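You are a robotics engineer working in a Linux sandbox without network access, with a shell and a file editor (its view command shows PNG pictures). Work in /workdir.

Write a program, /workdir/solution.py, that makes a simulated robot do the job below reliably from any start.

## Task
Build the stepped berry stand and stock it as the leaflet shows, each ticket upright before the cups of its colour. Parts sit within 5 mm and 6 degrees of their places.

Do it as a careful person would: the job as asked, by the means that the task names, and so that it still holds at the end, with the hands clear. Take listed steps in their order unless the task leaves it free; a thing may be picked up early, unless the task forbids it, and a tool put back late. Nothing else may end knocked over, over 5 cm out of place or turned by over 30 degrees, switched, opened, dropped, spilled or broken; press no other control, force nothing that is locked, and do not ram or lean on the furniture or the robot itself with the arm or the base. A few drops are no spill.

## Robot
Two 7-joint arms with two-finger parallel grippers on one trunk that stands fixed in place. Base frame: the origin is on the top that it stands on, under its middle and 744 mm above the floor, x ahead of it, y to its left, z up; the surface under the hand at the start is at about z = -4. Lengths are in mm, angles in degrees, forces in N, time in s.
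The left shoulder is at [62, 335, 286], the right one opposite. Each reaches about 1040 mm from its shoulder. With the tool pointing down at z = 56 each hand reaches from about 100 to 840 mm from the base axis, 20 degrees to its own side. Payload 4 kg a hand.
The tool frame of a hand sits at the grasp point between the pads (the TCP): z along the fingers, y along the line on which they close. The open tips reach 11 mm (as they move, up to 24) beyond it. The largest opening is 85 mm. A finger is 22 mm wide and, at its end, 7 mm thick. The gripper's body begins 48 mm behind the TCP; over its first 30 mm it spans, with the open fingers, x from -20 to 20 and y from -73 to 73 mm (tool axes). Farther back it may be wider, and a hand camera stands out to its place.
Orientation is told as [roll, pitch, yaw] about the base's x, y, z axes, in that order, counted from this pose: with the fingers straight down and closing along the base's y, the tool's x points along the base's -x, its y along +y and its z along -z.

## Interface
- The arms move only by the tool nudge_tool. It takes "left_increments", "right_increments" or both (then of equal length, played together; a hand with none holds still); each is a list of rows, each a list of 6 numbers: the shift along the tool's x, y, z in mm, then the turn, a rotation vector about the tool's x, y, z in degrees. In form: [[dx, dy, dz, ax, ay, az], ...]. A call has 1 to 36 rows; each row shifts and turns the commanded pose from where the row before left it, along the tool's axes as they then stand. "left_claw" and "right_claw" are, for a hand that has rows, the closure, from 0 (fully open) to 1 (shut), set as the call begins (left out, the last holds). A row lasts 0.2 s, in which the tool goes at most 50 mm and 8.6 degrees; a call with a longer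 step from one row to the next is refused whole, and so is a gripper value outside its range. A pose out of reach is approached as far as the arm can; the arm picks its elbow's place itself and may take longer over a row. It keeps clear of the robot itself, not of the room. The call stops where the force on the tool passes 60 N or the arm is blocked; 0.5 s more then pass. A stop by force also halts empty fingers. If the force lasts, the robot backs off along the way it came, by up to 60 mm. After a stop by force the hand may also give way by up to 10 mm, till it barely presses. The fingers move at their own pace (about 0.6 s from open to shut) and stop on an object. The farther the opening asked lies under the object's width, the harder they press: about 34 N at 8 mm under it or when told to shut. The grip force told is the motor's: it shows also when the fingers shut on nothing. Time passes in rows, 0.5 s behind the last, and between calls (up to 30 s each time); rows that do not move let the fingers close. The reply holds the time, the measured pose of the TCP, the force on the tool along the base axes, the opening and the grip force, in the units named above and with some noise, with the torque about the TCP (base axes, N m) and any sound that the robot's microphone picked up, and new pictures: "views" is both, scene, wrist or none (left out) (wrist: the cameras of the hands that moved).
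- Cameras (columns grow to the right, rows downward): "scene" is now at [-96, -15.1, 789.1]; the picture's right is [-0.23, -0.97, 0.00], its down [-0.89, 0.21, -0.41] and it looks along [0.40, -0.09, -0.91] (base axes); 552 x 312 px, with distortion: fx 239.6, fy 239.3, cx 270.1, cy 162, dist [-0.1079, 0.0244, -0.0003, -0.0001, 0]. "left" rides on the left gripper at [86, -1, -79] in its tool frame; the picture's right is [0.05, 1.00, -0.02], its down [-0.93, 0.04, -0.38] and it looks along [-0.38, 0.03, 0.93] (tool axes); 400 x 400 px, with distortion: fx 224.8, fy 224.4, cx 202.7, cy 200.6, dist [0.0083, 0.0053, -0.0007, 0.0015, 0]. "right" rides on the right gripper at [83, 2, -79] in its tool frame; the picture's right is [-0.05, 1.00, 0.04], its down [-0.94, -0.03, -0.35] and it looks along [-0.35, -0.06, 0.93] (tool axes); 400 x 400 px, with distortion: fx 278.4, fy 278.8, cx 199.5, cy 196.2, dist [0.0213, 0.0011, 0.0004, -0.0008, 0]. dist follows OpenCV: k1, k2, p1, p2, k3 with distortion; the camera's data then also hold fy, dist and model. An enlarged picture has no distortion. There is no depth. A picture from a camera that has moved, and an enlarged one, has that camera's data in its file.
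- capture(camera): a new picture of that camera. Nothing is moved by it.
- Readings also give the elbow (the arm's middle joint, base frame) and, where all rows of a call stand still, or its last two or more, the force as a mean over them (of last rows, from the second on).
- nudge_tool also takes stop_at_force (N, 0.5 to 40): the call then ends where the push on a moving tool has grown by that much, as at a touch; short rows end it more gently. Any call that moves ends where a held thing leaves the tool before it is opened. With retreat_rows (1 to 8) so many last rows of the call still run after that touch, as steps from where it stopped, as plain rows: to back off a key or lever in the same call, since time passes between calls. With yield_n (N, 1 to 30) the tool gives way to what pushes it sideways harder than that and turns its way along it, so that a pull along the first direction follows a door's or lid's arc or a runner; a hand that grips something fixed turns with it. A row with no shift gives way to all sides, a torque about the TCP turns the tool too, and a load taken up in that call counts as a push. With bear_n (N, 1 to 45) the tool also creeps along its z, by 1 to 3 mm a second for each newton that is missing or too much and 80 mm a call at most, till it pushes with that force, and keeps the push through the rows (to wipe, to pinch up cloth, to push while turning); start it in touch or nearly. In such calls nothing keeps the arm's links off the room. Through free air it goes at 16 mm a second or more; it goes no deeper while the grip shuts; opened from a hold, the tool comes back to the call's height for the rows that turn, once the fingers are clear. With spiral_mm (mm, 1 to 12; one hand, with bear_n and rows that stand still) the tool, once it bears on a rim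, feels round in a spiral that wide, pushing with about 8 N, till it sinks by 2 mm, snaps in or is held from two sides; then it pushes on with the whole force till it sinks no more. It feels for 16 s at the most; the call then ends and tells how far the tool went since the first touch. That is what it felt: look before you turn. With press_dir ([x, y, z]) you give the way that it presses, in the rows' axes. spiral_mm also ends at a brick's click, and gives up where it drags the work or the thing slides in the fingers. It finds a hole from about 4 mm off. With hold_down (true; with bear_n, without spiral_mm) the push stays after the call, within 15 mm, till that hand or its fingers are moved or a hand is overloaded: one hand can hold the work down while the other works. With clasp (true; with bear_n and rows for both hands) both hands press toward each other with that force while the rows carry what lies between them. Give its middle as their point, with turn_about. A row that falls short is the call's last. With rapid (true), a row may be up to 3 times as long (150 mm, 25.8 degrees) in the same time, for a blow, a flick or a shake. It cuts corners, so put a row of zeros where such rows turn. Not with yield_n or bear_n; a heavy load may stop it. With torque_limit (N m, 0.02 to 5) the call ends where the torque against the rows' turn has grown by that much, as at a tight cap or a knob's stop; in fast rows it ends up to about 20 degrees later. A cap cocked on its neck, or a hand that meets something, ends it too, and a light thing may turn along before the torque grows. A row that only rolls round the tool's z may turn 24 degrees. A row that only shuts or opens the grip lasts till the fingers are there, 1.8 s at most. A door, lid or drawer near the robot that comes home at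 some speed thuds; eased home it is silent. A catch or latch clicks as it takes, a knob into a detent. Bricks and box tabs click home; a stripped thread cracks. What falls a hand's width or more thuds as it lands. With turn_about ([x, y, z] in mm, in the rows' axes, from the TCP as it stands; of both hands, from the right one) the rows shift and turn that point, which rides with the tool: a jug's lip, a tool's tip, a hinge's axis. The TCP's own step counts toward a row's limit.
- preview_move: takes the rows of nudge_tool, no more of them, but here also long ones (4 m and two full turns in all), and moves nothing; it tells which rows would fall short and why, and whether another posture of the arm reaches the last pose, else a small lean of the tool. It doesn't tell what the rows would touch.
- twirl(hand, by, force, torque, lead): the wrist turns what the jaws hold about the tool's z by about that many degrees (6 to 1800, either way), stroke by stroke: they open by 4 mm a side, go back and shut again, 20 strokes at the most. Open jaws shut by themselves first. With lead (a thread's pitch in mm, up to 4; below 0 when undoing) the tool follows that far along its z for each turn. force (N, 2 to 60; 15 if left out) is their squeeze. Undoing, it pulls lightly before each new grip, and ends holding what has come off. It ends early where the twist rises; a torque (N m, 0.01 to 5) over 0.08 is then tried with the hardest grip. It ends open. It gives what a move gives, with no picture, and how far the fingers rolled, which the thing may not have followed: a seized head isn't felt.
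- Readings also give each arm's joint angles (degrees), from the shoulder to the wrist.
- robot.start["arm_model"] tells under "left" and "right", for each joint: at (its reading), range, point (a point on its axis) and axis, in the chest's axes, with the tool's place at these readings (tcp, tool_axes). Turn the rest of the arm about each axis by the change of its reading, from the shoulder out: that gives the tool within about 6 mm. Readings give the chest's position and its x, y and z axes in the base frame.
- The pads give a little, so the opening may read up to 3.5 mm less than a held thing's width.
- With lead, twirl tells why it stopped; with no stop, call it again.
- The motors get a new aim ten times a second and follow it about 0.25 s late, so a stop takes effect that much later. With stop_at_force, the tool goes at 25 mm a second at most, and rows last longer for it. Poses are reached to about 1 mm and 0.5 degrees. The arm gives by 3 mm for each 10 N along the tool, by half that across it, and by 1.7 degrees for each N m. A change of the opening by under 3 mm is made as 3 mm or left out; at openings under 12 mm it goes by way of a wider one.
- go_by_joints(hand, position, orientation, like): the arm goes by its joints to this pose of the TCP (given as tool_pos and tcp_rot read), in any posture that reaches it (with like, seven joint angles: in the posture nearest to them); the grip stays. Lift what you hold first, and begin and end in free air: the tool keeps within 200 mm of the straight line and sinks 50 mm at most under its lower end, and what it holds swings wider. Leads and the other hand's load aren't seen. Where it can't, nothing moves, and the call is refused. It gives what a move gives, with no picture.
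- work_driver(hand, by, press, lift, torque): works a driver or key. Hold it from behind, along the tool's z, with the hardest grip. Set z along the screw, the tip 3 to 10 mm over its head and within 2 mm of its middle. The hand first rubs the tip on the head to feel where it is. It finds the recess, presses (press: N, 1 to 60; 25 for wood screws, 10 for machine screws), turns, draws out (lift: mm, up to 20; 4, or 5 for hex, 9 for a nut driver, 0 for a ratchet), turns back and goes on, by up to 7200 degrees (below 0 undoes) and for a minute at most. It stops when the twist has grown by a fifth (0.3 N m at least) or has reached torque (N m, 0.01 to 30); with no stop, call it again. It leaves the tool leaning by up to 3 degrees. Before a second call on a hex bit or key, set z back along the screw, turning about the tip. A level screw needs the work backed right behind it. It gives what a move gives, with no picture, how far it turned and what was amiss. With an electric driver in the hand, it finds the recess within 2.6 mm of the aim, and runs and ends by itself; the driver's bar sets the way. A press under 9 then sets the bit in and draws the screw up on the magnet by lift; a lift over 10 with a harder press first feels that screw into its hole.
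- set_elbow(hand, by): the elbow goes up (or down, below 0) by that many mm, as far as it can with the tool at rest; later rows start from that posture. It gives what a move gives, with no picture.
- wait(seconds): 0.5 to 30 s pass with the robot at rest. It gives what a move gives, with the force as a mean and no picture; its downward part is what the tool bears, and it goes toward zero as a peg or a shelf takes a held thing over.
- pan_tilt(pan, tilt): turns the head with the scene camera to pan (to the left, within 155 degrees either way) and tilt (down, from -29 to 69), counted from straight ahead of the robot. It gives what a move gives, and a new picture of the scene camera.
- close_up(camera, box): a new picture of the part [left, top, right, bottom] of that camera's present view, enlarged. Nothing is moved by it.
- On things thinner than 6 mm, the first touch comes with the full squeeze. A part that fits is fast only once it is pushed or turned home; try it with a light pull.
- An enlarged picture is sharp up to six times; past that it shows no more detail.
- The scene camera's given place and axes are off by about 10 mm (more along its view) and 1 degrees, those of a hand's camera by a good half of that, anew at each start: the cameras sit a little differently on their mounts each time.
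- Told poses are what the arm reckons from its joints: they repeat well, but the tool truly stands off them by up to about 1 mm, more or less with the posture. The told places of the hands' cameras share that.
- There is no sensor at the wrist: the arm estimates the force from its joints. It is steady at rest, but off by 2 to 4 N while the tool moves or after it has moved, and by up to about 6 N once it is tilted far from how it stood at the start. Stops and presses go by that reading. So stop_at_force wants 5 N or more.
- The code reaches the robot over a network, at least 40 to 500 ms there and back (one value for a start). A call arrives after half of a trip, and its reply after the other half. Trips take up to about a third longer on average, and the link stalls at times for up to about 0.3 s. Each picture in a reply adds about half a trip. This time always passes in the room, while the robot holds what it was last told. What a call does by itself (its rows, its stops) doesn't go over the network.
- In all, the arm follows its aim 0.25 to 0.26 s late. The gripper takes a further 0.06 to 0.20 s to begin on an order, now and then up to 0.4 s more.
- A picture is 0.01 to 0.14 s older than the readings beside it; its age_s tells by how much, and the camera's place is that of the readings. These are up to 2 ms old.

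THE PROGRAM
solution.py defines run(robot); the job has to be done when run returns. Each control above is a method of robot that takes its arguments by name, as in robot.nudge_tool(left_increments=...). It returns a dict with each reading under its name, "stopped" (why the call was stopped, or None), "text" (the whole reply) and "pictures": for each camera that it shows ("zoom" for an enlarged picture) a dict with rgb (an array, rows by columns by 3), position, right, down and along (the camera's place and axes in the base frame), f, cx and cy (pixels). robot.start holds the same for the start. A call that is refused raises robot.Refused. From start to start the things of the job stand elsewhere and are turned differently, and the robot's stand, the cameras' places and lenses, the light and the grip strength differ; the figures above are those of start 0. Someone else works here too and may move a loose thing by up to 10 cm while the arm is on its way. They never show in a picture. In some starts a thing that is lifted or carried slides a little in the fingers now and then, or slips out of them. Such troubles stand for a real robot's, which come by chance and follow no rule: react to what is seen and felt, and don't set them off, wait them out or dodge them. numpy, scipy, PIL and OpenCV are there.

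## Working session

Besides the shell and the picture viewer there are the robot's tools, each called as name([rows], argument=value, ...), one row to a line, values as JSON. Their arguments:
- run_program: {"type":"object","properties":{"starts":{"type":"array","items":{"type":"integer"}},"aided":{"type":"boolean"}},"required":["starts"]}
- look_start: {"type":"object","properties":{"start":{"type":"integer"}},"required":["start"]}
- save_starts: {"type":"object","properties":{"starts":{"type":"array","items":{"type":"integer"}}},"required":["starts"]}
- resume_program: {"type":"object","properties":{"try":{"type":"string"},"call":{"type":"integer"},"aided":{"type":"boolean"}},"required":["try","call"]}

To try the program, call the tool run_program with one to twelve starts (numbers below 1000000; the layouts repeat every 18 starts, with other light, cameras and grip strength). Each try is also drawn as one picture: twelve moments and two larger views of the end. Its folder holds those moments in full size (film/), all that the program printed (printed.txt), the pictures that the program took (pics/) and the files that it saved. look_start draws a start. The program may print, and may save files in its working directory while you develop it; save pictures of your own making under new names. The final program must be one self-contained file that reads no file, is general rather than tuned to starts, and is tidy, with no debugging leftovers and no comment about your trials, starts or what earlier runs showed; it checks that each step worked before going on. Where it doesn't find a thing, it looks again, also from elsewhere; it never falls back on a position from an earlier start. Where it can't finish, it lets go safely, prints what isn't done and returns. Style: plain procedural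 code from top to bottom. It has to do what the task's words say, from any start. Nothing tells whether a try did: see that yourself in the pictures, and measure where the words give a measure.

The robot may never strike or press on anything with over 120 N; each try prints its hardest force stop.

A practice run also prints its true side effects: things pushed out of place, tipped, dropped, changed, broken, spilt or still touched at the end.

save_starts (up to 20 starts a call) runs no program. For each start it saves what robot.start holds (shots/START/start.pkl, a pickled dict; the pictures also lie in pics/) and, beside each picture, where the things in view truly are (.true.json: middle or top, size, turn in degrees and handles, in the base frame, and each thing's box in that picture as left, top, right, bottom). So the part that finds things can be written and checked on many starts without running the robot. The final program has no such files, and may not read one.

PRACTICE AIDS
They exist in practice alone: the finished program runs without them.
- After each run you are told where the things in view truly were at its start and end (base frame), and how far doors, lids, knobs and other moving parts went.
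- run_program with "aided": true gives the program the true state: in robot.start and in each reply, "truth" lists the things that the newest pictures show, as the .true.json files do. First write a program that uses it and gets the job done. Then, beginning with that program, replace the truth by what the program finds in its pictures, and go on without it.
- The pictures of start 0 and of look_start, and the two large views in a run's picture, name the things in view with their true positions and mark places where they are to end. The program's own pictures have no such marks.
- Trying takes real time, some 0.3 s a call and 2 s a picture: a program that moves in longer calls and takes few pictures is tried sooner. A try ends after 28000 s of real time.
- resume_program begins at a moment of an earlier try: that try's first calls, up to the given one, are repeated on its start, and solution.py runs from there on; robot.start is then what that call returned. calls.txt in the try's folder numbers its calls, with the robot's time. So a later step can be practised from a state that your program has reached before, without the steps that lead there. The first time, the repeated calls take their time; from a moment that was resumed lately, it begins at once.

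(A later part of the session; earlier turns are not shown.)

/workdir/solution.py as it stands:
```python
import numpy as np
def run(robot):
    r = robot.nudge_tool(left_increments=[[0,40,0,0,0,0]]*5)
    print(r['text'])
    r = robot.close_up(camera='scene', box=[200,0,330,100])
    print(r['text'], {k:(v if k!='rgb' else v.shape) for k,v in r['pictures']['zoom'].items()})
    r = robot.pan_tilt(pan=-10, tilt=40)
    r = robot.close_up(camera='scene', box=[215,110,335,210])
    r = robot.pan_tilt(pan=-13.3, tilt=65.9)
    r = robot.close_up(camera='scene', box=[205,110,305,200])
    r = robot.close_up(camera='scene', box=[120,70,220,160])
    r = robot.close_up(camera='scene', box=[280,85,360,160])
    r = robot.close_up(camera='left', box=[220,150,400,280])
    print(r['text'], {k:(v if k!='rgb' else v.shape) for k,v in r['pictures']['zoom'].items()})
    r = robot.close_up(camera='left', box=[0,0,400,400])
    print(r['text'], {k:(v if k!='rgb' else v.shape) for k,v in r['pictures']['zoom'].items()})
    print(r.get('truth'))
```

```bash
cd /workdir/runs/002_start0; ls . pics film; cat calls.txt; head -c 3500 printed.txt; python3 -c "
from PIL import Image;import glob
for f in sorted(glob.glob('pics/*.png')): print(f,Image.open(f).size)"
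```

```text
.:
calls.txt
film
film.png
pics
printed.txt
solution.py

film:
00_0s.png
01_0s.png
02_3s.png
03_3s.png
04_3s.png
05_3s.png
06_5s.png
07_5s.png
08_5s.png
09_5s.png
10_5s.png
11_5s.png

pics:
000_left.json
000_left.png
000_right.json
000_right.png
000_scene.json
000_scene.png
002_zoom.json
002_zoom.png
003_scene.json
003_scene.png
004_zoom.json
004_zoom.png
005_scene.json
005_scene.png
006_zoom.json
006_zoom.png
007_zoom.json
007_zoom.png
008_zoom.json
008_zoom.png
009_zoom.json
009_zoom.png
010_zoom.json
010_zoom.png
1 1.7 s nudge_tool
2 1.7 s close_up
3 3.1 s pan_tilt
4 3.2 s close_up
5 4.6 s pan_tilt
6 4.7 s close_up
7 4.7 s close_up
8 4.8 s close_up
9 4.9 s close_up
10 5.0 s close_up
clock: 1.7
left_tool_pos: [537.1, 277.0, 341.0]
left_tcp_rot: [-0.1, 0.0, 0.0]
left_wrist_force: [-0.1, -2.2, -0.1]
left_moment: [0.41, -0.3, -0.01]
left_width: 85.1
left_grip_force: 0.2
left_joint angles: [-6.7, 24.9, -21.4, 70.1, 8.8, 86.6, 166.7]
left_elbow: [233.0, 355.9, 668.1]
right_tool_pos: [466.2, -419.8, 333.7]
right_tcp_rot: [0.0, -0.1, 0.0]
right_wrist_force: [0.1, -0.2, -0.1]
right_moment: [0.03, 0.03, -0.02]
right_width: 85.1
right_grip_force: 0.0
right_joint angles: [32.7, 22.2, 66.7, 86.2, -20.4, 84.9, -145.8]
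right_elbow: [202.9, -248.8, 672.9]
left joints allow a turn about the tool's z of: [10.0, -360.0]
chest position: [-0.1, 0.0, 285.8]
chest axes: [[1.0, 0.0001, 0.0], [-0.0001, 1.0, 0.0], [0.0, 0.0, 1.0]]
head pan, tilt: [-13.3, 65.9]
2.88 times; it has an f, cx and cy of its own {'position': array([-96. , -15.1, 789.1]), 'right': array([-0.2296, -0.9733,  0.    ]), 'down': array([-0.8884,  0.2096, -0.4083]), 'along': array([ 0.3974, -0.0937, -0.9128]), 'f': 689.6, 'cx': 291.6, 'cy': 494.5, 'age_s': 0.108, 'rgb': (315, 552, 3)}
2.25 times; it has an f, cx and cy of its own {'position': array([451.6, 276. , 418.5]), 'right': array([-0.0514,  0.9986,  0.0146]), 'down': array([0.9265, 0.0422, 0.3739]), 'along': array([ 0.3729,  0.0328, -0.9273]), 'f': 506.3, 'cx': -38.9, 'cy': 167.4, 'age_s': 0.121, 'rgb': (400, 400, 3)}
1.01 times; it has an f, cx and cy of its own {'position': array([451.6, 276. , 418.5]), 'right': array([-0.0514,  0.9986,  0.0146]), 'down': array([0.9265, 0.0423, 0.374 ]), 'along': array([ 0.3729,  0.0328, -0.9273]), 'f': 226.5, 'cx': 203.3, 'cy': 200.1, 'age_s': 0.102, 'rgb': (400, 400, 3)}
[{'name': 'grooved plinth', 'centre': [284.0, -54.0, 13.0], 'size': [295.0, 246.0, 35.0], 'yaw': 79.0, 'tilt': 0, 'foot_top_z': [-4.0, 30.0]}, {'name': 'stepped side', 'centre': [573.0, 243.0, 60.0], 'size': [201.0, 12.0, 120.0], 'yaw': 91.0, 'tilt': 0, 'foot_top_z': [0.0, 120.0]}, {'name': 'stepped side', 'centre': [623.0, 244.0, 60.0], 'size': [201.0, 12.0, 120.0], 'yaw': 91.0, 'tilt': 0, 'foot_top_z': [0.0, 120.0]}, {'name': 'cup tread', 'centre': [240.0, 306.0, 2.0], 'size': [281.0, 55.0, 13.0], 'yaw': -100.0, 'tilt': 0, 'foot_top_z': [-4.0, 9.0]}, {'name': 'cup tread', 'centre': [396.0, 281.0, 2.0], 'size': [281.0, 55.0, 13.0], 'yaw': -94.0, 'tilt': 0, 'foot_top_z':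 [-4.0, 9.0]}, {'name': 'cup tread', 'centre': [483.0, 219.0, 2.0], 'size': [281.0, 55.0, 13.0], 'yaw': -101.0, 'tilt': 0, 'foot_top_z': [-4.0, 9.0]}, {'name': 'cranberry cup', 'centre': [508.0, -92.0, 29.0], 'size': [48.0, 48.0, 67.0], 'yaw': -59.0, 'tilt': 0, 'foot_top_z': [-4.0, 63.0]}, {'name': 'cranberry cup', 'centre': [223.0, -445.0, 29.0], 'size': [48.0, 48.0, 67.0], 'yaw': -78.0, 'tilt': 0, 'foot_top_z': [-4.0, 63.0]}, {'name': 'cranberry ticket', 'centre': [434.0, -314.0, 20.0], 'size': [57.0, 4.0, 41.0], 'yaw': -96.0, 'tilt': 0, 'foot_top_z': [0.0, 40.0]}, {'name': 'blueberry cup', 'centre': [-14.0, -230.0, 29.0], 'size': [48.0, 48.0, 67.0], 'yaw': 25.0, 'tilt': 0, 'foot_top_z': [-4.0, 63.0]}, {'name': 'blueberry cup', 'centre': [522.0, -497.0, 29.0], 'size': [48.0, 48.0, 67.0], 'yaw': 37.0, 'tilt': 0, 'foot_top_z': [-4.0, 63.0]}, {'name': 'blueberry ticket', 'centre': [426.0, -389.0, 20.0], 'size': [57.0, 4.0, 41.0], 'yaw': 84.0, 'tilt': 0, 'foot_top_z': [0.0, 40.0]}, {'name': 'gooseberry cup', 'centre': [355.0, -320.0, 29.0], 'size': [48.0, 48.0, 67.0], 'yaw': 167.0, 'tilt': 0, 'foot_top_z': [-4.0, 63.0]}, {'name': 'gooseberry cup',pics/000_left.png (400, 400)
pics/000_right.png (400, 400)
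pics/000_scene.png (552, 312)
pics/002_zoom.png (552, 315)
pics/003_scene.png (552, 312)
pics/004_zoom.png (552, 315)
pics/005_scene.png (552, 312)
pics/006_zoom.png (552, 315)
pics/007_zoom.png (552, 315)
pics/008_zoom.png (552, 315)
pics/009_zoom.png (400, 400)
pics/010_zoom.png (400, 400)
```

View /workdir/runs/002_start0/film.png

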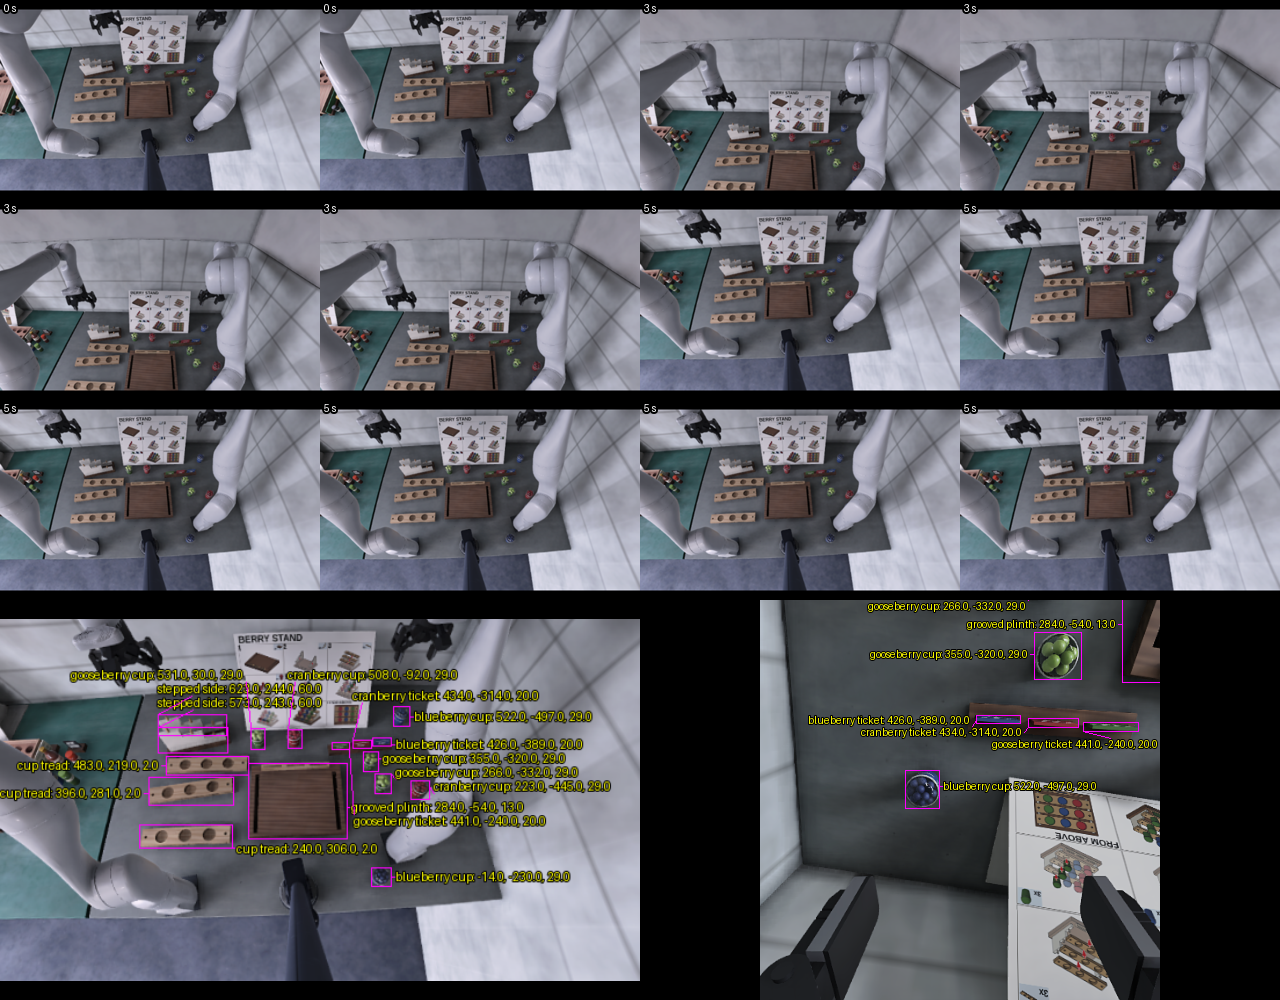

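```bash
cd /workdir; mkdir -p dev; cat > dev/mont.py <<'EOF'
import sys
from PIL import Image, ImageDraw
def mont(files,out,cols=2,scale=1.0):
    ims=[Image.open(f).convert('RGB') for f in files]
    ims=[im.resize((int(im.width*scale),int(im.height*scale)),Image.LANCZOS) for im in ims]
    w=max(i.width for i in ims);h=max(i.height for i in ims)
    rows=(len(ims)+cols-1)//cols
    W=Image.new('RGB',(w*cols,h*rows))
    for i,im in enumerate(ims):
        ImageDraw.Draw(im).text((2,2),files[i].split('/')[-1],fill=(255,255,0))
        W.paste(im,((i%cols)*w,(i//cols)*h))
    W.save(out)
if __name__=='__main__':
    mont(sys.argv[4:],sys.argv[1],int(sys.argv[2]),float(sys.argv[3]))
EOF
R=runs/002_start0/pics; python3 dev/mont.py pics/a.png 2 1.5 $R/002_zoom.png $R/006_zoom.png $R/007_zoom.png $R/008_zoom.png
```

```text
(no output)
```

View /workdir/pics/a.png

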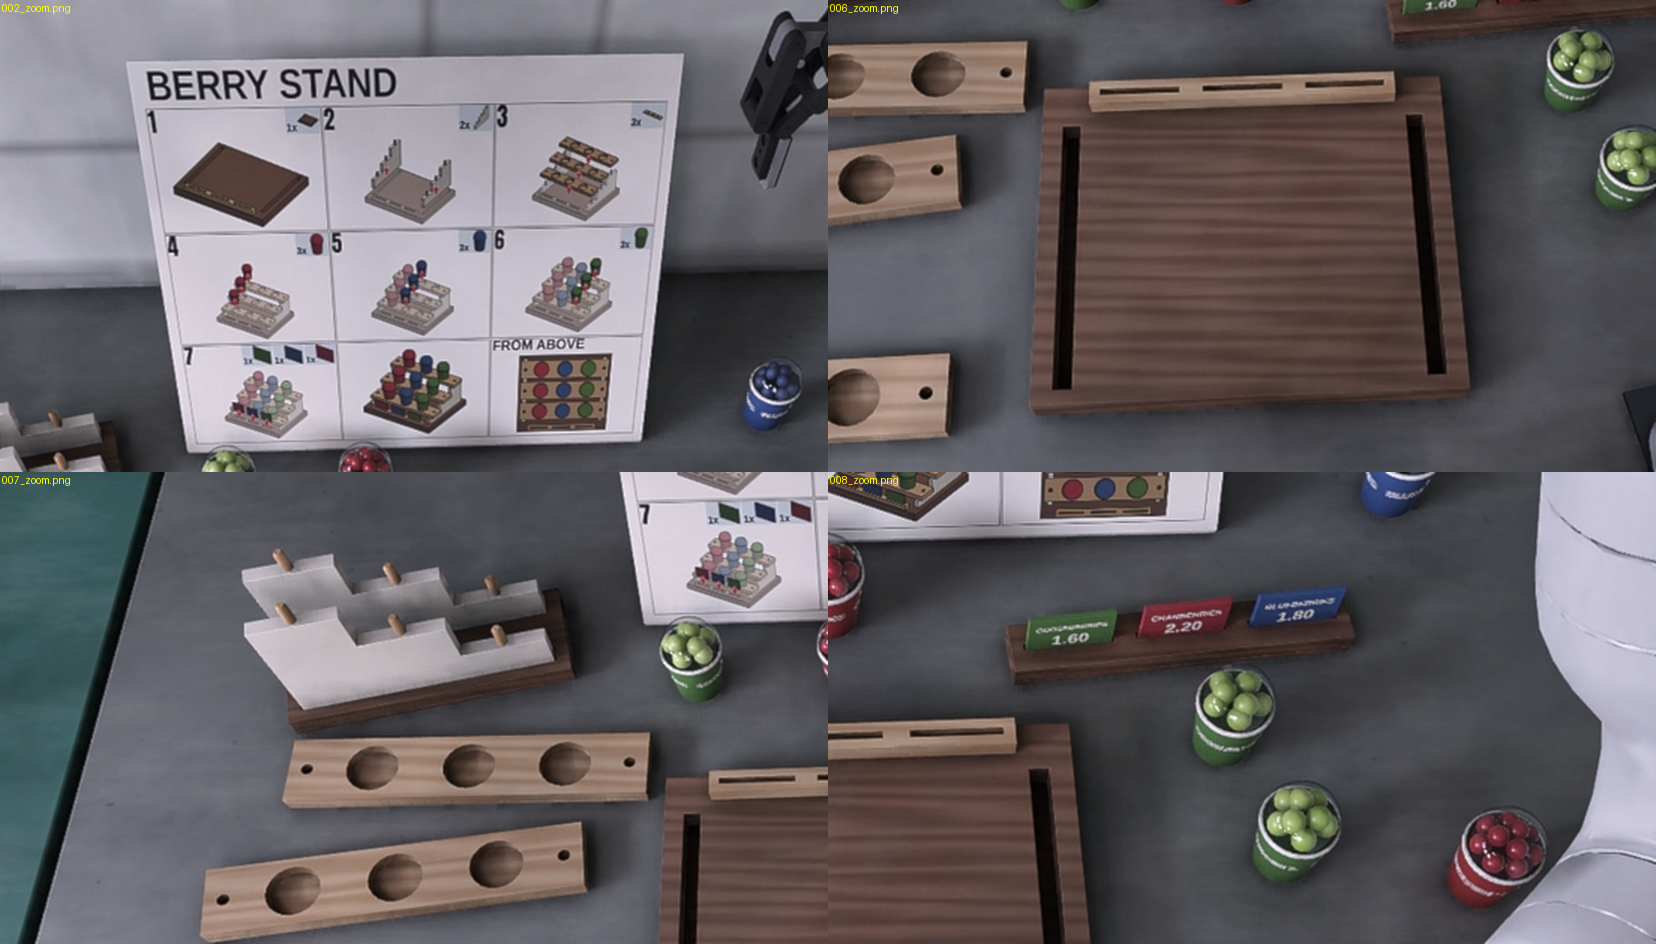

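save_starts(starts=[18,19,20,21,22,23,24,25,26,27,28,29,30,31,32,33,34,35,36,54])

```text
shots/18: start.pkl, pics/000_scene.true.json, pics/000_right.true.json, pics/000_left.true.json
shots/19: start.pkl, pics/000_scene.true.json, pics/000_right.true.json, pics/000_left.true.json
shots/20: start.pkl, pics/000_scene.true.json, pics/000_right.true.json, pics/000_left.true.json
shots/21: start.pkl, pics/000_scene.true.json, pics/000_right.true.json, pics/000_left.true.json
shots/22: start.pkl, pics/000_scene.true.json, pics/000_right.true.json, pics/000_left.true.json
shots/23: start.pkl, pics/000_scene.true.json, pics/000_right.true.json, pics/000_left.true.json
shots/24: start.pkl, pics/000_scene.true.json, pics/000_right.true.json, pics/000_left.true.json
shots/25: start.pkl, pics/000_scene.true.json, pics/000_right.true.json, pics/000_left.true.json
shots/26: start.pkl, pics/000_scene.true.json, pics/000_right.true.json, pics/000_left.true.json
shots/27: start.pkl, pics/000_scene.true.json, pics/000_right.true.json, pics/000_left.true.json
shots/28: start.pkl, pics/000_scene.true.json, pics/000_right.true.json, pics/000_left.true.json
shots/29: start.pkl, pics/000_scene.true.json, pics/000_right.true.json, pics/000_left.true.json
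shots/30: start.pkl, pics/000_scene.true.json, pics/000_right.true.json, pics/000_left.true.json
shots/31: start.pkl, pics/000_scene.true.json, pics/000_right.true.json, pics/000_left.true.json
shots/32: start.pkl, pics/000_scene.true.json, pics/000_right.true.json, pics/000_left.true.json
shots/33: start.pkl, pics/000_scene.true.json, pics/000_right.true.json, pics/000_left.true.json
shots/34: start.pkl, pics/000_scene.true.json, pics/000_right.true.json, pics/000_left.true.json
shots/35: start.pkl, pics/000_scene.true.json, pics/000_right.true.json, pics/000_left.true.json
shots/36: start.pkl, pics/000_scene.true.json, pics/000_right.true.json, pics/000_left.true.json
shots/54: start.pkl, pics/000_scene.true.json, pics/000_right.true.json, pics/000_left.true.json
```

```bash
cd /workdir; python3 - <<'EOF'
import json,pickle
for s in (0,18,36,54,9,27):
    d=pickle.load(open(f'/workdir/shots/{s}/start.pkl','rb'))
    th={}
    for c in ['scene','left','right']:
        for t in json.load(open(f'/workdir/shots/{s}/pics/000_{c}.true.json'))['things']:
            th[(t['name'],tuple(t['centre']))]=t
    print('---',s,d['left_tool_pos'],d['right_joint angles'],d['head pan, tilt'],d['pictures']['scene']['position'])
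    print(' '.join(f"{k[0][:2]}{k[0].split()[1][:3]}{tuple(int(v) for v in t['centre'])}{int(t['yaw'])}/{int(t['size'][0])}" for k,t in sorted(th.items())))
EOF
python3 dev/mont.py pics/a.png 3 1 shots/{0,18,36,9,27,54}/pics/000_scene.png
```

```text
--- 0 [537.3, 76.5, 340.4] [32.7, 22.2, 66.7, 86.2, -20.4, 84.9, -145.8] [-13.3, 65.9] [-96.  -15.1 789.1]
blcup(-14, -230, 29)25/48 blcup(522, -497, 29)37/48 bltic(426, -389, 20)84/57 crcup(223, -445, 29)-78/48 crcup(508, -92, 29)-59/48 crtic(434, -314, 20)-96/57 cutre(240, 306, 2)-100/281 cutre(396, 281, 2)-94/281 cutre(483, 219, 2)-101/281 gocup(266, -332, 29)93/48 gocup(355, -320, 29)167/48 gocup(531, 30, 29)74/48 gotic(441, -240, 20)84/57 grpli(284, -54, 13)79/295 stsid(573, 243, 60)91/201 stsid(623, 244, 60)91/201
--- 18 [375.8, 19.1, 272.8] [28.5, 17.0, 59.0, 98.8, -15.3, 72.7, -146.0] [-10.4, 64.0] [-92.6 -12.4 791.2]
blcup(-14, -230, 29)25/48 blcup(522, -497, 29)37/48 bltic(426, -389, 20)84/57 crcup(223, -445, 29)-78/48 crcup(508, -92, 29)-59/48 crtic(434, -314, 20)-96/57 cutre(240, 306, 2)-100/281 cutre(396, 281, 2)-94/281 cutre(483, 219, 2)-101/281 gocup(266, -332, 29)93/48 gocup(355, -320, 29)167/48 gocup(531, 30, 29)74/48 gotic(441, -240, 20)84/57 grpli(284, -54, 13)79/295 stsid(573, 243, 60)91/201 stsid(623, 244, 60)91/201
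--- 36 [543.7, 1.0, 282.2] [35.2, 27.8, 66.6, 97.5, -26.7, 72.5, -142.7] [-3.3, 68.8] [-98.7  -3.6 785.9]
blcup(-14, -230, 29)25/48 blcup(522, -497, 29)37/48 bltic(426, -389, 20)84/57 crcup(223, -445, 29)-78/48 crcup(508, -92, 29)-59/48 crtic(434, -314, 20)-96/57 cutre(240, 306, 2)-100/281 cutre(396, 281, 2)-94/281 cutre(483, 219, 2)-101/281 gocup(266, -332, 29)93/48 gocup(355, -320, 29)167/48 gocup(531, 30, 29)74/48 gotic(441, -240, 20)84/57 grpli(284, -54, 13)79/295 stsid(573, 243, 60)91/201 stsid(623, 244, 60)91/201
--- 54 [543.4, -9.6, 327.9] [16.5, 24.2, 53.8, 86.0, -19.6, 79.7, -141.6] [-8.7, 65.5] [-94.4 -10.  789.5]
blcup(-14, -230, 29)25/48 blcup(522, -497, 29)37/48 bltic(426, -389, 20)84/57 crcup(223, -445, 29)-78/48 crcup(508, -92, 29)-59/48 crtic(434, -314, 20)-96/57 cutre(240, 306, 2)-100/281 cutre(396, 281, 2)-94/281 cutre(483, 219, 2)-101/281 gocup(266, -332, 29)93/48 gocup(355, -320, 29)167/48 gocup(531, 30, 29)74/48 gotic(441, -240, 20)84/57 grpli(284, -54, 13)79/295 stsid(573, 243, 60)91/201 stsid(623, 244, 60)91/201
--- 9 [460.3, 287.6, 278.1] [35.8, 15.8, -8.5, 83.1, 2.3, 81.3, 135.8] [14.0, 61.5] [-90.1  17.4 794.3]
blcup(212, -281, 30)-98/48 blcup(307, -75, 30)-162/48 blcup(530, -277, 30)-33/48 bltic(417, -58, 21)89/56 crcup(123, 87, 30)-117/48 crcup(217, -112, 30)-162/48 crcup(567, -165, 30)-98/48 crtic(416, -132, 21)-91/56 cutre(118, 518, 4)-139/277 cutre(286, 525, 4)-93/277 cutre(387, 523, 4)-99/277 gocup(247, -216, 30)-10/48 gocup(524, -39, 30)-6/48 grpli(294, 150, 14)-90/291 stsid(496, 464, 61)102/198 stsid(545, 474, 61)102/198
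--- 27 [477.9, 258.8, 293.5] [14.0, 24.6, -26.7, 83.4, 11.2, 74.6, 138.3] [15.9, 59.7] [-88.2  20.5 796.7]
blcup(212, -281, 30)-98/48 blcup(307, -75, 30)-162/48 blcup(530, -277, 30)-33/48 bltic(417, -58, 21)89/56 crcup(123, 87, 30)-117/48 crcup(217, -112, 30)-162/48 crcup(567, -165, 30)-98/48 crtic(416, -132, 21)-91/56 cutre(118, 518, 4)-139/277 cutre(286, 525, 4)-93/277 cutre(387, 523, 4)-99/277 gocup(247, -216, 30)-10/48 gocup(524, -39, 30)-6/48 grpli(294, 150, 14)-90/291 stsid(496, 464, 61)102/198 stsid(545, 474, 61)102/198
```

View /workdir/pics/a.png

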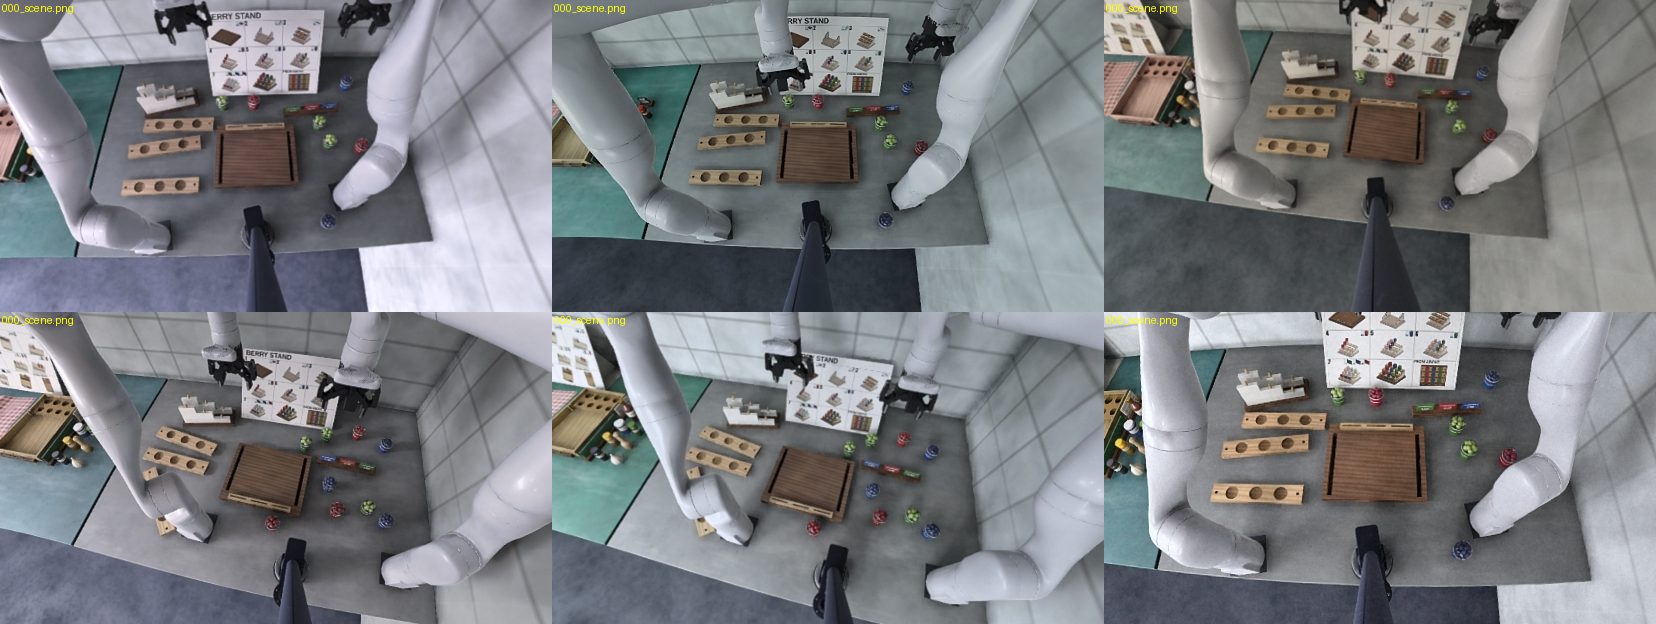

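```bash
cd /workdir; cat > dev/x_base.py <<'EOF'
import numpy as np, pickle, time
from scipy.spatial.transform import Rotation as Rot
DOWN = np.diag([-1.0, 1.0, -1.0])
def rpy(r, p, y):
    return Rot.from_euler('xyz', [r, p, y], degrees=True).as_matrix() @ DOWN
def pose(r, h):
    return np.array(r[h + '_tool_pos']), rpy(*r[h + '_tcp_rot'])
ST = {}
def rows_to(p0, R0, p1, R1, step=40, ang=8):
    rv = Rot.from_matrix(R0.T @ R1).as_rotvec(degrees=True)
    n = int(max(1, np.ceil(np.linalg.norm(p1 - p0) / step), np.ceil(np.linalg.norm(rv) / ang)))
    out = []
    for i in range(n):
        R = R0 @ Rot.from_rotvec(rv * i / n, degrees=True).as_matrix()
        out.append([float(v) for v in np.r_[R.T @ (p1 - p0) / n, rv / n]])
    return out
def move(robot, h, p, R, step=40, settle=1, **kw):
    p0, R0 = pose(ST['r'], h)
    rows = rows_to(p0, R0, np.array(p, float), R, step) + [[0.0] * 6] * settle
    while rows:
        ST['r'] = robot.nudge_tool(**{h + '_increments': rows[:36]}, **kw)
        rows = rows[36:]
    r = ST['r']
    print(h, np.round(p, 1), '->', r[h + '_tool_pos'], r[h + '_tcp_rot'], r[h + '_joint angles'], 'F', r[h + '_wrist_force'], r[h+'_width'], r[h+'_grip_force'], r['stopped'], r['clock'], round(time.time() - T0, 1))
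    return r
T0 = time.time()
EOF
cat dev/x_base.py > solution.py; cat >> solution.py <<'EOF'
def run(robot):
    ST['r'] = robot.start
    r = robot.preview_move(left_increments=[[300,200,200,0,0,0],[0,0,0,0,0,90],[0,0,0,0,0,-200]])
    print({k:v for k,v in r.items() if k!='truth'})
    r = robot.preview_move(left_increments=[[100,0,100,0,0,0]])
    print(r['text'])
    r = robot.go_by_joints(hand='right', position=[420,-330,330], orientation=[0,0,90], like=[0,15,0,85,0,80,90])
    print(r['text']); ST['r']=r
    r = robot.go_by_joints(hand='left', position=[420,330,330], orientation=[0,0,-90], like=[0,15,0,85,0,80,90])
    print(r['text']); ST['r']=r
    robot.capture(camera='scene')
    for yaw in (-90,-150,150,90):
        d = np.array([np.cos(np.radians(yaw)), np.sin(np.radians(yaw)),0])
        move(robot,'left',np.array([284,-54,230])-30*d, rpy(0,0,yaw), settle=0)
        r = robot.close_up(camera='left', box=[0,0,400,400]); print([k for k in r])
        r = robot.wait(seconds=0.5); print(r['left_tool_pos'], r['left_tcp_rot']); ST['r']=r
        r = robot.capture(camera='left'); print([k for k in r])
        r = robot.close_up(camera='left', box=[50,50,350,350])
    move(robot,'left',[400,130,330], rpy(0,0,180))
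    move(robot,'right',[400,-200,450], rpy(0,-65,90))
    robot.close_up(camera='right', box=[0,0,400,400])
    robot.close_up(camera='right', box=[100,100,300,300])
    move(robot,'left',[400,130,330], rpy(0,0,90))
    robot.close_up(camera='right', box=[100,100,300,300])
    move(robot,'left',[400,130,330], rpy(0,0,90),left_claw=0.4,settle=4)
    robot.close_up(camera='right', box=[100,100,300,300])
    move(robot,'left',[400,130,330], rpy(0,0,90),left_claw=0.85,settle=4)
    robot.close_up(camera='right', box=[100,100,300,300])
    move(robot,'left',[400,130,330], rpy(0,0,180))
    move(robot,'left',[400,130,330], rpy(0,0,-90),left_claw=1,settle=4)
    robot.close_up(camera='right', box=[100,100,300,300])
    move(robot,'right',[400,-200,450], rpy(0,-45,150))
    robot.close_up(camera='right', box=[0,0,400,400])
EOF
```

```text
(no output)
```

run_program(starts=[0])

```text
start 0: the program ran to its end; ended at 49 s after 40 calls; force stops 0; side effects: none; picture: runs/004_start0/film.png
truly, at the start (base frame, mm): grooved plinth middle [284.0, -54.0, 13.0], turned 79.0 degrees; stepped side middle [573.0, 243.0, 60.0], turned 91.0 degrees; stepped side middle [623.0, 244.0, 60.0], turned 91.0 degrees; cup tread middle [240.0, 306.0, 2.0], turned -100.0 degrees; cup tread middle [396.0, 281.0, 2.0], turned -94.0 degrees; cup tread middle [483.0, 219.0, 2.0], turned -101.0 degrees; cranberry cup middle [508.0, -92.0, 29.0], turned -59.0 degrees; cranberry cup middle [223.0, -445.0, 29.0], turned -78.0 degrees; cranberry ticket middle [434.0, -314.0, 20.0], turned -96.0 degrees; blueberry cup middle [-14.0, -230.0, 29.0], turned 25.0 degrees; blueberry cup middle [522.0, -497.0, 29.0], turned 37.0 degrees; blueberry ticket middle [426.0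, -389.0, 20.0], turned 84.0 degrees; gooseberry cup middle [355.0, -320.0, 29.0], turned 167.0 degrees; gooseberry cup middle [266.0, -332.0, 29.0], turned 93.0 degrees; gooseberry cup middle [531.0, 30.0, 29.0], turned 74.0 degrees; gooseberry ticket middle [441.0, -240.0, 20.0], turned 84.0 degrees
truly, at the end (base frame, mm): grooved plinth middle [284.0, -54.0, 13.0], turned 79.0 degrees; stepped side middle [623.0, 244.0, 60.0], turned 91.0 degrees; cup tread middle [240.0, 306.0, 2.0], turned -100.0 degrees; cup tread middle [396.0, 281.0, 2.0], turned -94.0 degrees; cup tread middle [483.0, 219.0, 2.0], turned -101.0 degrees; cranberry cup middle [179.0, -540.0, 29.0], turned 85.0 degrees; cranberry cup middle [508.0, -92.0, 29.0], turned -59.0 degrees; cranberry cup middle [223.0, -445.0, 29.0], turned -78.0 degrees; cranberry ticket middle [434.0, -314.0, 20.0], turned -96.0 degrees; blueberry cup middle [139.0, -402.0, 29.0], turned -55.0 degrees; blueberry cup middle [-14.0, -230.0, 29.0], turned 25.0 degrees; blueberry cup middle [522.0, -497.0, 29.0], turned 37.0 degrees; blueberry ticket middle [426.0, -389.0, 20.0], turned 84.0 degrees; gooseberry cup middle [355.0, -320.0, 29.0], turned 167.0 degrees; gooseberry cup middle [266.0, -332.0, 29.0], turned 93.0 degrees; gooseberry cup middle [531.0, 30.0, 29.0], turned 74.0 degrees
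tilt: [-13.3, 65.9]
left [284. -24. 230.] -> [296.8, 10.8, 238.8] [0.1, 0.2, -89.9] [98.6, 69.5, 121.0, 102.1, -60.8, 113.3, -74.7] F [0.7, 0.6, 0.4] 85.1 0.1 None 18.8 8.4
['stopped', 'text', '1.01 times; it has an f, cx and cy of its own', 'pictures']
[297.1, 11.3, 239.1] [0.0, 0.1, -89.9]
['stopped', 'text', 'taken', 'pictures']
left [310. -39. 230.] -> [297.1, 11.3, 239.0] [0.0, 0.1, -90.4] [98.6, 69.3, 120.8, 102.1, -60.8, 113.2, -74.2] F [0.6, 0.3, 0.0] 85.1 0.1 None 20.9 10.3
['stopped', 'text', '1.01 times; it has an f, cx and cy of its own', 'pictures']
[297.1, 11.3, 239.0] [0.0, 0.1, -90.4]
['stopped', 'text', 'taken', 'pictures']
left [310. -69. 230.] -> [297.1, 11.3, 239.0] [0.0, 0.1, -90.4] [98.6, 69.3, 120.8, 102.1, -60.8, 113.2, -74.2] F [0.6, 0.2, 0.0] 85.1 0.0 None 22.9 12.3
['stopped', 'text', '1.01 times; it has an f, cx and cy of its own', 'pictures']
[297.1, 11.3, 239.0] [0.0, 0.1, -90.4]
['stopped', 'text', 'taken', 'pictures']
left [284. -84. 230.] -> [297.1, 11.3, 239.0] [0.0, 0.1, -90.4] [98.6, 69.3, 120.8, 102.1, -60.8, 113.2, -74.2] F [0.5, 0.3, 0.0] 85.1 0.1 None 24.9 14.0
['stopped', 'text', '1.01 times; it has an f, cx and cy of its own', 'pictures']
[297.1, 11.3, 239.0] [0.0, 0.1, -90.4]
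['stopped', 'text', 'taken', 'pictures']
left [400 130 330] -> [400.5, 129.0, 330.8] [0.1, 0.0, 179.8] [86.2, 32.1, 92.3, 90.4, -32.1, 90.9, 6.2] F [-2.0, -1.0, -1.0] 85.1 0.1 None 29.3 16.6
right [ 400 -200  450] -> [399.7, -199.6, 449.7] [-0.6, -65.1, 90.4] [23.1, 15.5, 60.1, 102.9, -63.2, 114.3, -50.9] F [-1.1, -0.5, -3.4] 85.1 0.1 None 31.9 17.8
left [400 130 330] -> [399.4, 130.6, 329.2] [-0.2, -0.2, 90.0] [79.0, 18.2, 66.4, 90.7, -16.6, 82.0, 78.6] F [0.0, -0.4, -0.3] 85.1 0.0 None 35.2 20.3
left [400 130 330] -> [400.3, 130.3, 330.1] [-0.1, 0.3, 90.0] [78.6, 18.1, 66.2, 90.6, -17.0, 82.1, 78.9] F [0.2, -0.6, 0.6] 51.1 0.0 None 36.8 21.4
left [400 130 330] -> [400.4, 130.2, 330.0] [0.3, -0.3, 90.0] [78.2, 18.8, 66.0, 90.0, -17.0, 82.9, 78.9] F [1.0, -0.1, 0.6] 12.4 0.1 None 38.4 22.3
left [400 130 330] -> [400.2, 129.9, 329.6] [0.1, 0.2, 180.0] [86.5, 31.7, 92.1, 90.9, -31.8, 90.1, 5.7] F [0.3, 0.3, 1.5] 12.4 0.0 None 41.6 23.8
left [400 130 330] -> [400.1, 130.1, 330.3] [0.0, 0.0, -90.1] [83.5, 45.1, 107.8, 90.6, -43.7, 102.1, -70.3] F [1.5, -0.6, -0.3] 0.0 25.0 None 45.4 25.6
right [ 400 -200  450] -> [399.7, -200.7, 450.0] [-1.1, -46.9, 144.8] [-28.9, 44.8, -73.8, 57.4, -3.8, 117.5, -80.1] F [-2.2, 0.3, -1.9] 85.1 0.0 None 48.5 27.3
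```

```bash
cd /workdir/runs/004_start0; head -c 3300 printed.txt; ls pics | grep png | tr '\n' ' '
```

```text
{'stopped': None, 'text': 'every row is in reach', 'every row is in reach': '', 'pictures': {}}
every row is in reach
clock: 6.2
left_tool_pos: [537.3, 76.6, 340.4]
left_tcp_rot: [0.0, 0.1, 0.0]
left_wrist_force: [0.1, -0.1, -0.1]
left_moment: [0.01, 0.02, 0.01]
left_width: 85.1
left_grip_force: 0.0
left_joint angles: [18.1, 34.2, -21.0, 55.0, 11.6, 92.6, 144.9]
left_elbow: [285.0, 263.1, 634.9]
right_tool_pos: [420.3, -330.0, 330.6]
right_tcp_rot: [0.1, 0.1, 90.1]
right_wrist_force: [-0.5, -0.8, -3.3]
right_moment: [0.03, -0.12, -0.06]
right_width: 85.1
right_grip_force: 0.0
right_joint angles: [58.5, 43.1, 111.7, 96.1, -40.0, 100.0, -38.1]
right_elbow: [224.0, -88.9, 588.9]
chest position: [-0.1, 0.0, 285.8]
chest axes: [[1.0, 0.0, 0.0], [0.0, 1.0, 0.0], [0.0, 0.0, 1.0]]
head pan, tilt: [-13.3, 65.9]
clock: 16.2
left_tool_pos: [420.3, 330.7, 329.9]
left_tcp_rot: [-0.2, -0.1, -89.9]
left_wrist_force: [1.0, 0.2, -1.0]
left_moment: [-0.05, 0.14, -0.24]
left_width: 85.1
left_grip_force: 0.0
left_joint angles: [57.9, 43.5, 112.0, 96.0, -40.4, 100.6, -37.7]
left_elbow: [227.9, 88.1, 586.9]
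right_tool_pos: [420.2, -330.0, 330.6]
right_tcp_rot: [0.1, 0.1, 90.0]
right_wrist_force: [-0.5, -0.6, -3.2]
right_moment: [0.0, -0.11, -0.07]
right_width: 85.1
right_grip_force: 0.0
right_joint angles: [58.5, 43.0, 111.7, 96.1, -40.0, 100.0, -38.1]
right_elbow: [225.0, -89.0, 589.0]
chest position: [-0.1, 0.0, 285.8]
chest axes: [[1.0, 0.0, 0.0], [0.0, 1.0, 0.0], [0.0, 0.0, 1.0]]
head pan, tilt: [-13.3, 65.9]
left [284. -24. 230.] -> [296.8, 10.8, 238.8] [0.1, 0.2, -89.9] [98.6, 69.5, 121.0, 102.1, -60.8, 113.3, -74.7] F [0.7, 0.6, 0.4] 85.1 0.1 None 18.8 8.4
['stopped', 'text', '1.01 times; it has an f, cx and cy of its own', 'pictures']
[297.1, 11.3, 239.1] [0.0, 0.1, -89.9]
['stopped', 'text', 'taken', 'pictures']
left [310. -39. 230.] -> [297.1, 11.3, 239.0] [0.0, 0.1, -90.4] [98.6, 69.3, 120.8, 102.1, -60.8, 113.2, -74.2] F [0.6, 0.3, 0.0] 85.1 0.1 None 20.9 10.3
['stopped', 'text', '1.01 times; it has an f, cx and cy of its own', 'pictures']
[297.1, 11.3, 239.0] [0.0, 0.1, -90.4]
['stopped', 'text', 'taken', 'pictures']
left [310. -69. 230.] -> [297.1, 11.3, 239.0] [0.0, 0.1, -90.4] [98.6, 69.3, 120.8, 102.1, -60.8, 113.2, -74.2] F [0.6, 0.2, 0.0] 85.1 0.0 None 22.9 12.3
['stopped', 'text', '1.01 times; it has an f, cx and cy of its own', 'pictures']
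[297.1, 11.3, 239.0] [0.0, 0.1, -90.4]
['stopped', 'text', 'taken', 'pictures']
left [284. -84. 230.] -> [297.1, 11.3, 239.0] [0.0, 0.1, -90.4] [98.6, 69.3, 120.8, 102.1, -60.8, 113.2, -74.2] F [0.5, 0.3, 0.0] 85.1 0.1 None 24.9 14.0
['stopped', 'text', '1.01 times; it has an f, cx and cy of its own', 'pictures']
[297.1, 11.3, 239.0] [0.0, 0.1, -90.4]
['stopped', 'text', 'taken', 'pictures']
left [400 130 330] -> [400.5, 129.0, 330.8] [0.1, 0.0, 179.8] [86.2, 32.1, 92.3, 90.4, -32.1, 90.9, 6.2] F [-2.0, -1.0, -1.0] 85.1 0.1 None 29.3 16.6
right [ 400 -200  450] -> [399.7, -199.6, 449.7] [-0.6, -65.1, 90.4] [23.1, 15.5, 60.1, 102.9, -63.2, 114.3, -50.9] F [-1.1, -0.5, -3.4] 85.1 0.1 None 31.9 17.8
left [400 130 330] -> [399.4, 130.6, 329.2] [-0.2, -0.2, 90.0] [79.0, 18.2, 66.4, 90.7, -16.6, 82.0, 78.6] F [0.0, -0.4, -0.3] 85.1 0.0 None 35.2 20.3
left [400 130 330] -> [400.3, 130.3, 330.1] [-0.1, 0.3, 90.0] 000_left.png 000_right.png 000_scene.png 007_scene.png 009_zoom.png 011_left.png 012_zoom.png 014_zoom.png 017_left.png 018_zoom.png 020_zoom.png 022_left.png 023_zoom.png 025_zoom.png 027_left.png 028_zoom.png 032_zoom.png 033_zoom.png 036_zoom.png 038_zoom.png 040_zoom.png 044_zoom.png 047_zoom.png 
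```

```bash
cd /workdir; R=runs/004_start0/pics; python3 dev/mont.py pics/a.png 4 1.1 $R/{009_zoom,032_zoom,033_zoom,036_zoom,038_zoom,040_zoom,044_zoom,047_zoom}.png
```

```text
(no output)
```

View /workdir/pics/a.png

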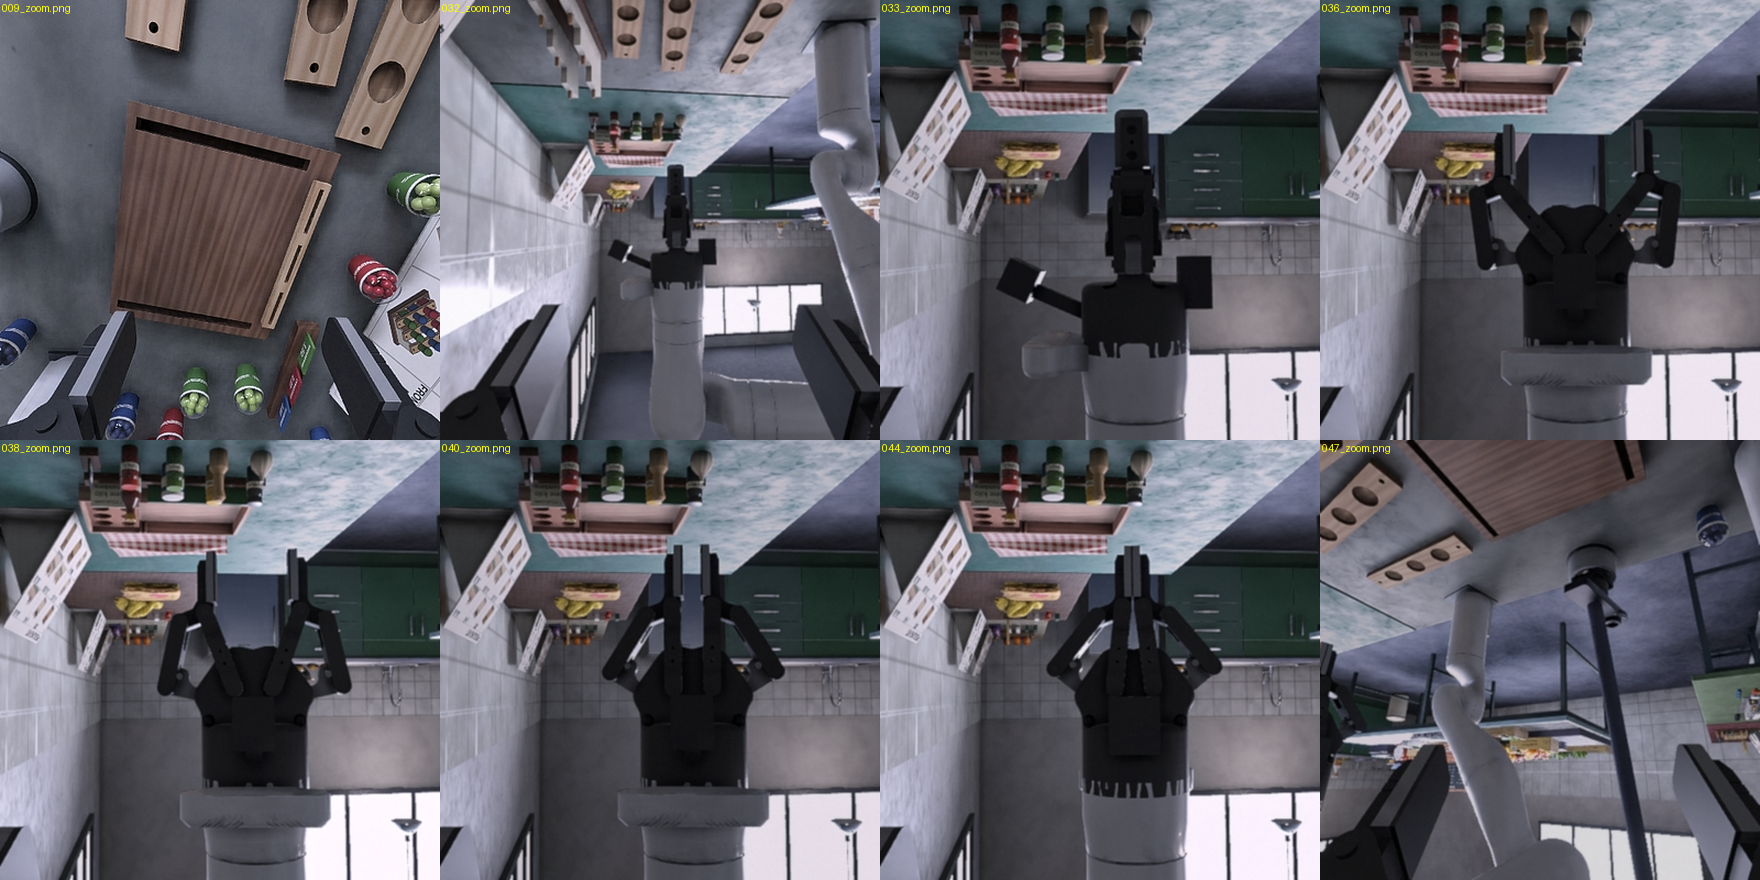

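```bash
cd /workdir; cat > dev/kin0.py <<'EOF'
import numpy as np,pickle,sys
sys.path.insert(0,'dev')
from x_base import *
d=pickle.load(open('shots/0/start.pkl','rb'))
def fk(h,q):
    m=d['arm_model'][h]; R=np.eye(3); t=np.zeros(3); P=[];A=[]
    for i in range(7):
        a=np.array(m['axis'][i]);a/=np.linalg.norm(a);p=np.array(m['point'][i])+d['chest position']
        P.append(R@p+t);A.append(R@a)
        Ri=Rot.from_rotvec(a*np.radians(q[i]-m['at'][i])).as_matrix()
        t=t+R@(p-Ri@p);R=R@Ri
    return R@(np.array(m['tcp'])+d['chest position'])+t,R@np.array(m['tool_axes']).T,np.array(P),np.array(A)
def track(h,q,p1,R1,n=40):
    q=np.array(q,float);p0,R0,_,_=fk(h,q);rv=Rot.from_matrix(R1@R0.T).as_rotvec()
    for i in list(range(1,n+1))+[n]*3:
        pt=p0+(np.array(p1)-p0)*i/n;Rt=Rot.from_rotvec(rv*i/n).as_matrix()@R0
        p,R,P,A=fk(h,q);J=np.vstack([np.cross(A,p-P).T/1000,A.T])
        q+=np.degrees(np.linalg.pinv(J)@np.r_[(pt-p)/1000,Rot.from_matrix(Rt@R.T).as_rotvec()])
    return q
np.set_printoptions(precision=1,suppress=True,linewidth=150)
if __name__=='__main__':
  for h in ('left','right'):
    p,R,P,A=fk(h,np.zeros(7));print(p,R.round(3).tolist(),np.c_[P,A],sep='\n')
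  for h,q0,p,r,q1 in [('left',[86.2, 32.1, 92.3, 90.4, -32.1, 90.9, 6.2],[400,130,330],[0,0,90],[79.0, 18.2, 66.4, 90.7, -16.6, 82.0, 78.6]),
  ('left',[86.5, 31.7, 92.1, 90.9, -31.8, 90.1, 5.7],[400,130,330],[0,0,-90],[83.5, 45.1, 107.8, 90.6, -43.7, 102.1, -70.3]),
  ('left',[18.1, 34.2, -21.0, 55.0, 11.6, 92.6, 144.9],[537.1, 277.0, 341.0],[0,0,0],[-6.7, 24.9, -21.4, 70.1, 8.8, 86.6, 166.7]),
  ('left',[57.9, 43.5, 112.0, 96.0, -40.4, 100.6, -37.7],[296.8, 10.8, 238.8],[0,0,-90],[98.6, 69.5, 121.0, 102.1, -60.8, 113.3, -74.7]),
  ('right',[58.5, 43.0, 111.7, 96.1, -40.0, 100.0, -38.1],[400,-200,450],[0,-65,90],[23.1, 15.5, 60.1, 102.9, -63.2, 114.3, -50.9])]:
    print(track(h,q0,p,rpy(*r)),q1,fk(h,q1)[0],p)
  print(fk('left',[98.6, 69.5, 121.0, 102.1, -60.8, 113.3, -74.7])[2])
EOF
python3 dev/kin0.py
```

```text
[  59.9  328.6 1330.5]
[[-1.0, 0.0, -0.0], [-0.0, -1.0, 0.0], [-0.0, 0.0, 1.0]]
[[  59.9  330.   157.5    0.     0.    -1. ]
 [  59.9  335.4  285.8    0.     1.     0. ]
 [  59.9  341.8  496.1   -0.     0.     1. ]
 [  59.9  335.4  706.6   -0.     1.    -0. ]
 [  60.   329.   915.    -0.    -0.     1. ]
 [  59.9  328.8 1021.    -0.     1.    -0. ]
 [  59.9  328.6 1188.5   -0.     0.     1. ]]
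[  60.1 -328.5 1330.4]
[[-1.0, 0.0, 0.0], [-0.0, -1.0, 0.0], [0.0, 0.0, 1.0]]
[[  59.9 -330.   157.5    0.     0.     1. ]
 [  59.9 -335.4  285.8    0.     1.     0. ]
 [  59.9 -341.7  496.2   -0.    -0.    -1. ]
 [  60.  -335.3  706.6   -0.     1.    -0. ]
 [  60.  -329.   915.    -0.    -0.    -1. ]
 [  60.  -328.8 1020.9   -0.     1.    -0. ]
 [  60.  -328.6 1188.4   -0.    -0.    -1. ]]
[ 78.9  18.4  66.6  90.5 -17.   82.4  79. ] [79.0, 18.2, 66.4, 90.7, -16.6, 82.0, 78.6] [399.9 130.6 329.4] [400, 130, 330]
[ 81.4  49.9 112.9  90.6 -47.4 106.9 -65.8] [83.5, 45.1, 107.8, 90.6, -43.7, 102.1, -70.3] [399.8 129.8 330.5] [400, 130, 330]
[ -5.9  24.8 -20.1  70.1   8.3  86.5 167.1] [-6.7, 24.9, -21.4, 70.1, 8.8, 86.6, 166.7] [536.6 276.7 341.1] [537.1, 277.0, 341.0]
[ 98.5  69.5 121.1 102.2 -61.  113.5 -74.4] [98.6, 69.5, 121.0, 102.1, -60.8, 113.3, -74.7] [297.2  11.4 238.6] [296.8, 10.8, 238.8]
[ 34.4  27.2  85.  102.7 -67.8 129.9 -43.4] [23.1, 15.5, 60.1, 102.9, -63.2, 114.3, -50.9] [ 399.3 -199.7  450.1] [400, -200, 450]
[[ 59.9 330.  157.5]
 [ 65.2 329.2 285.8]
 [ 42.1 133.4 359.5]
 [ 15.6 -63.9 428. ]
 [202.9 -15.5 505.9]
 [296.6  10.  548.1]
 [296.9  10.7 380.6]]
```

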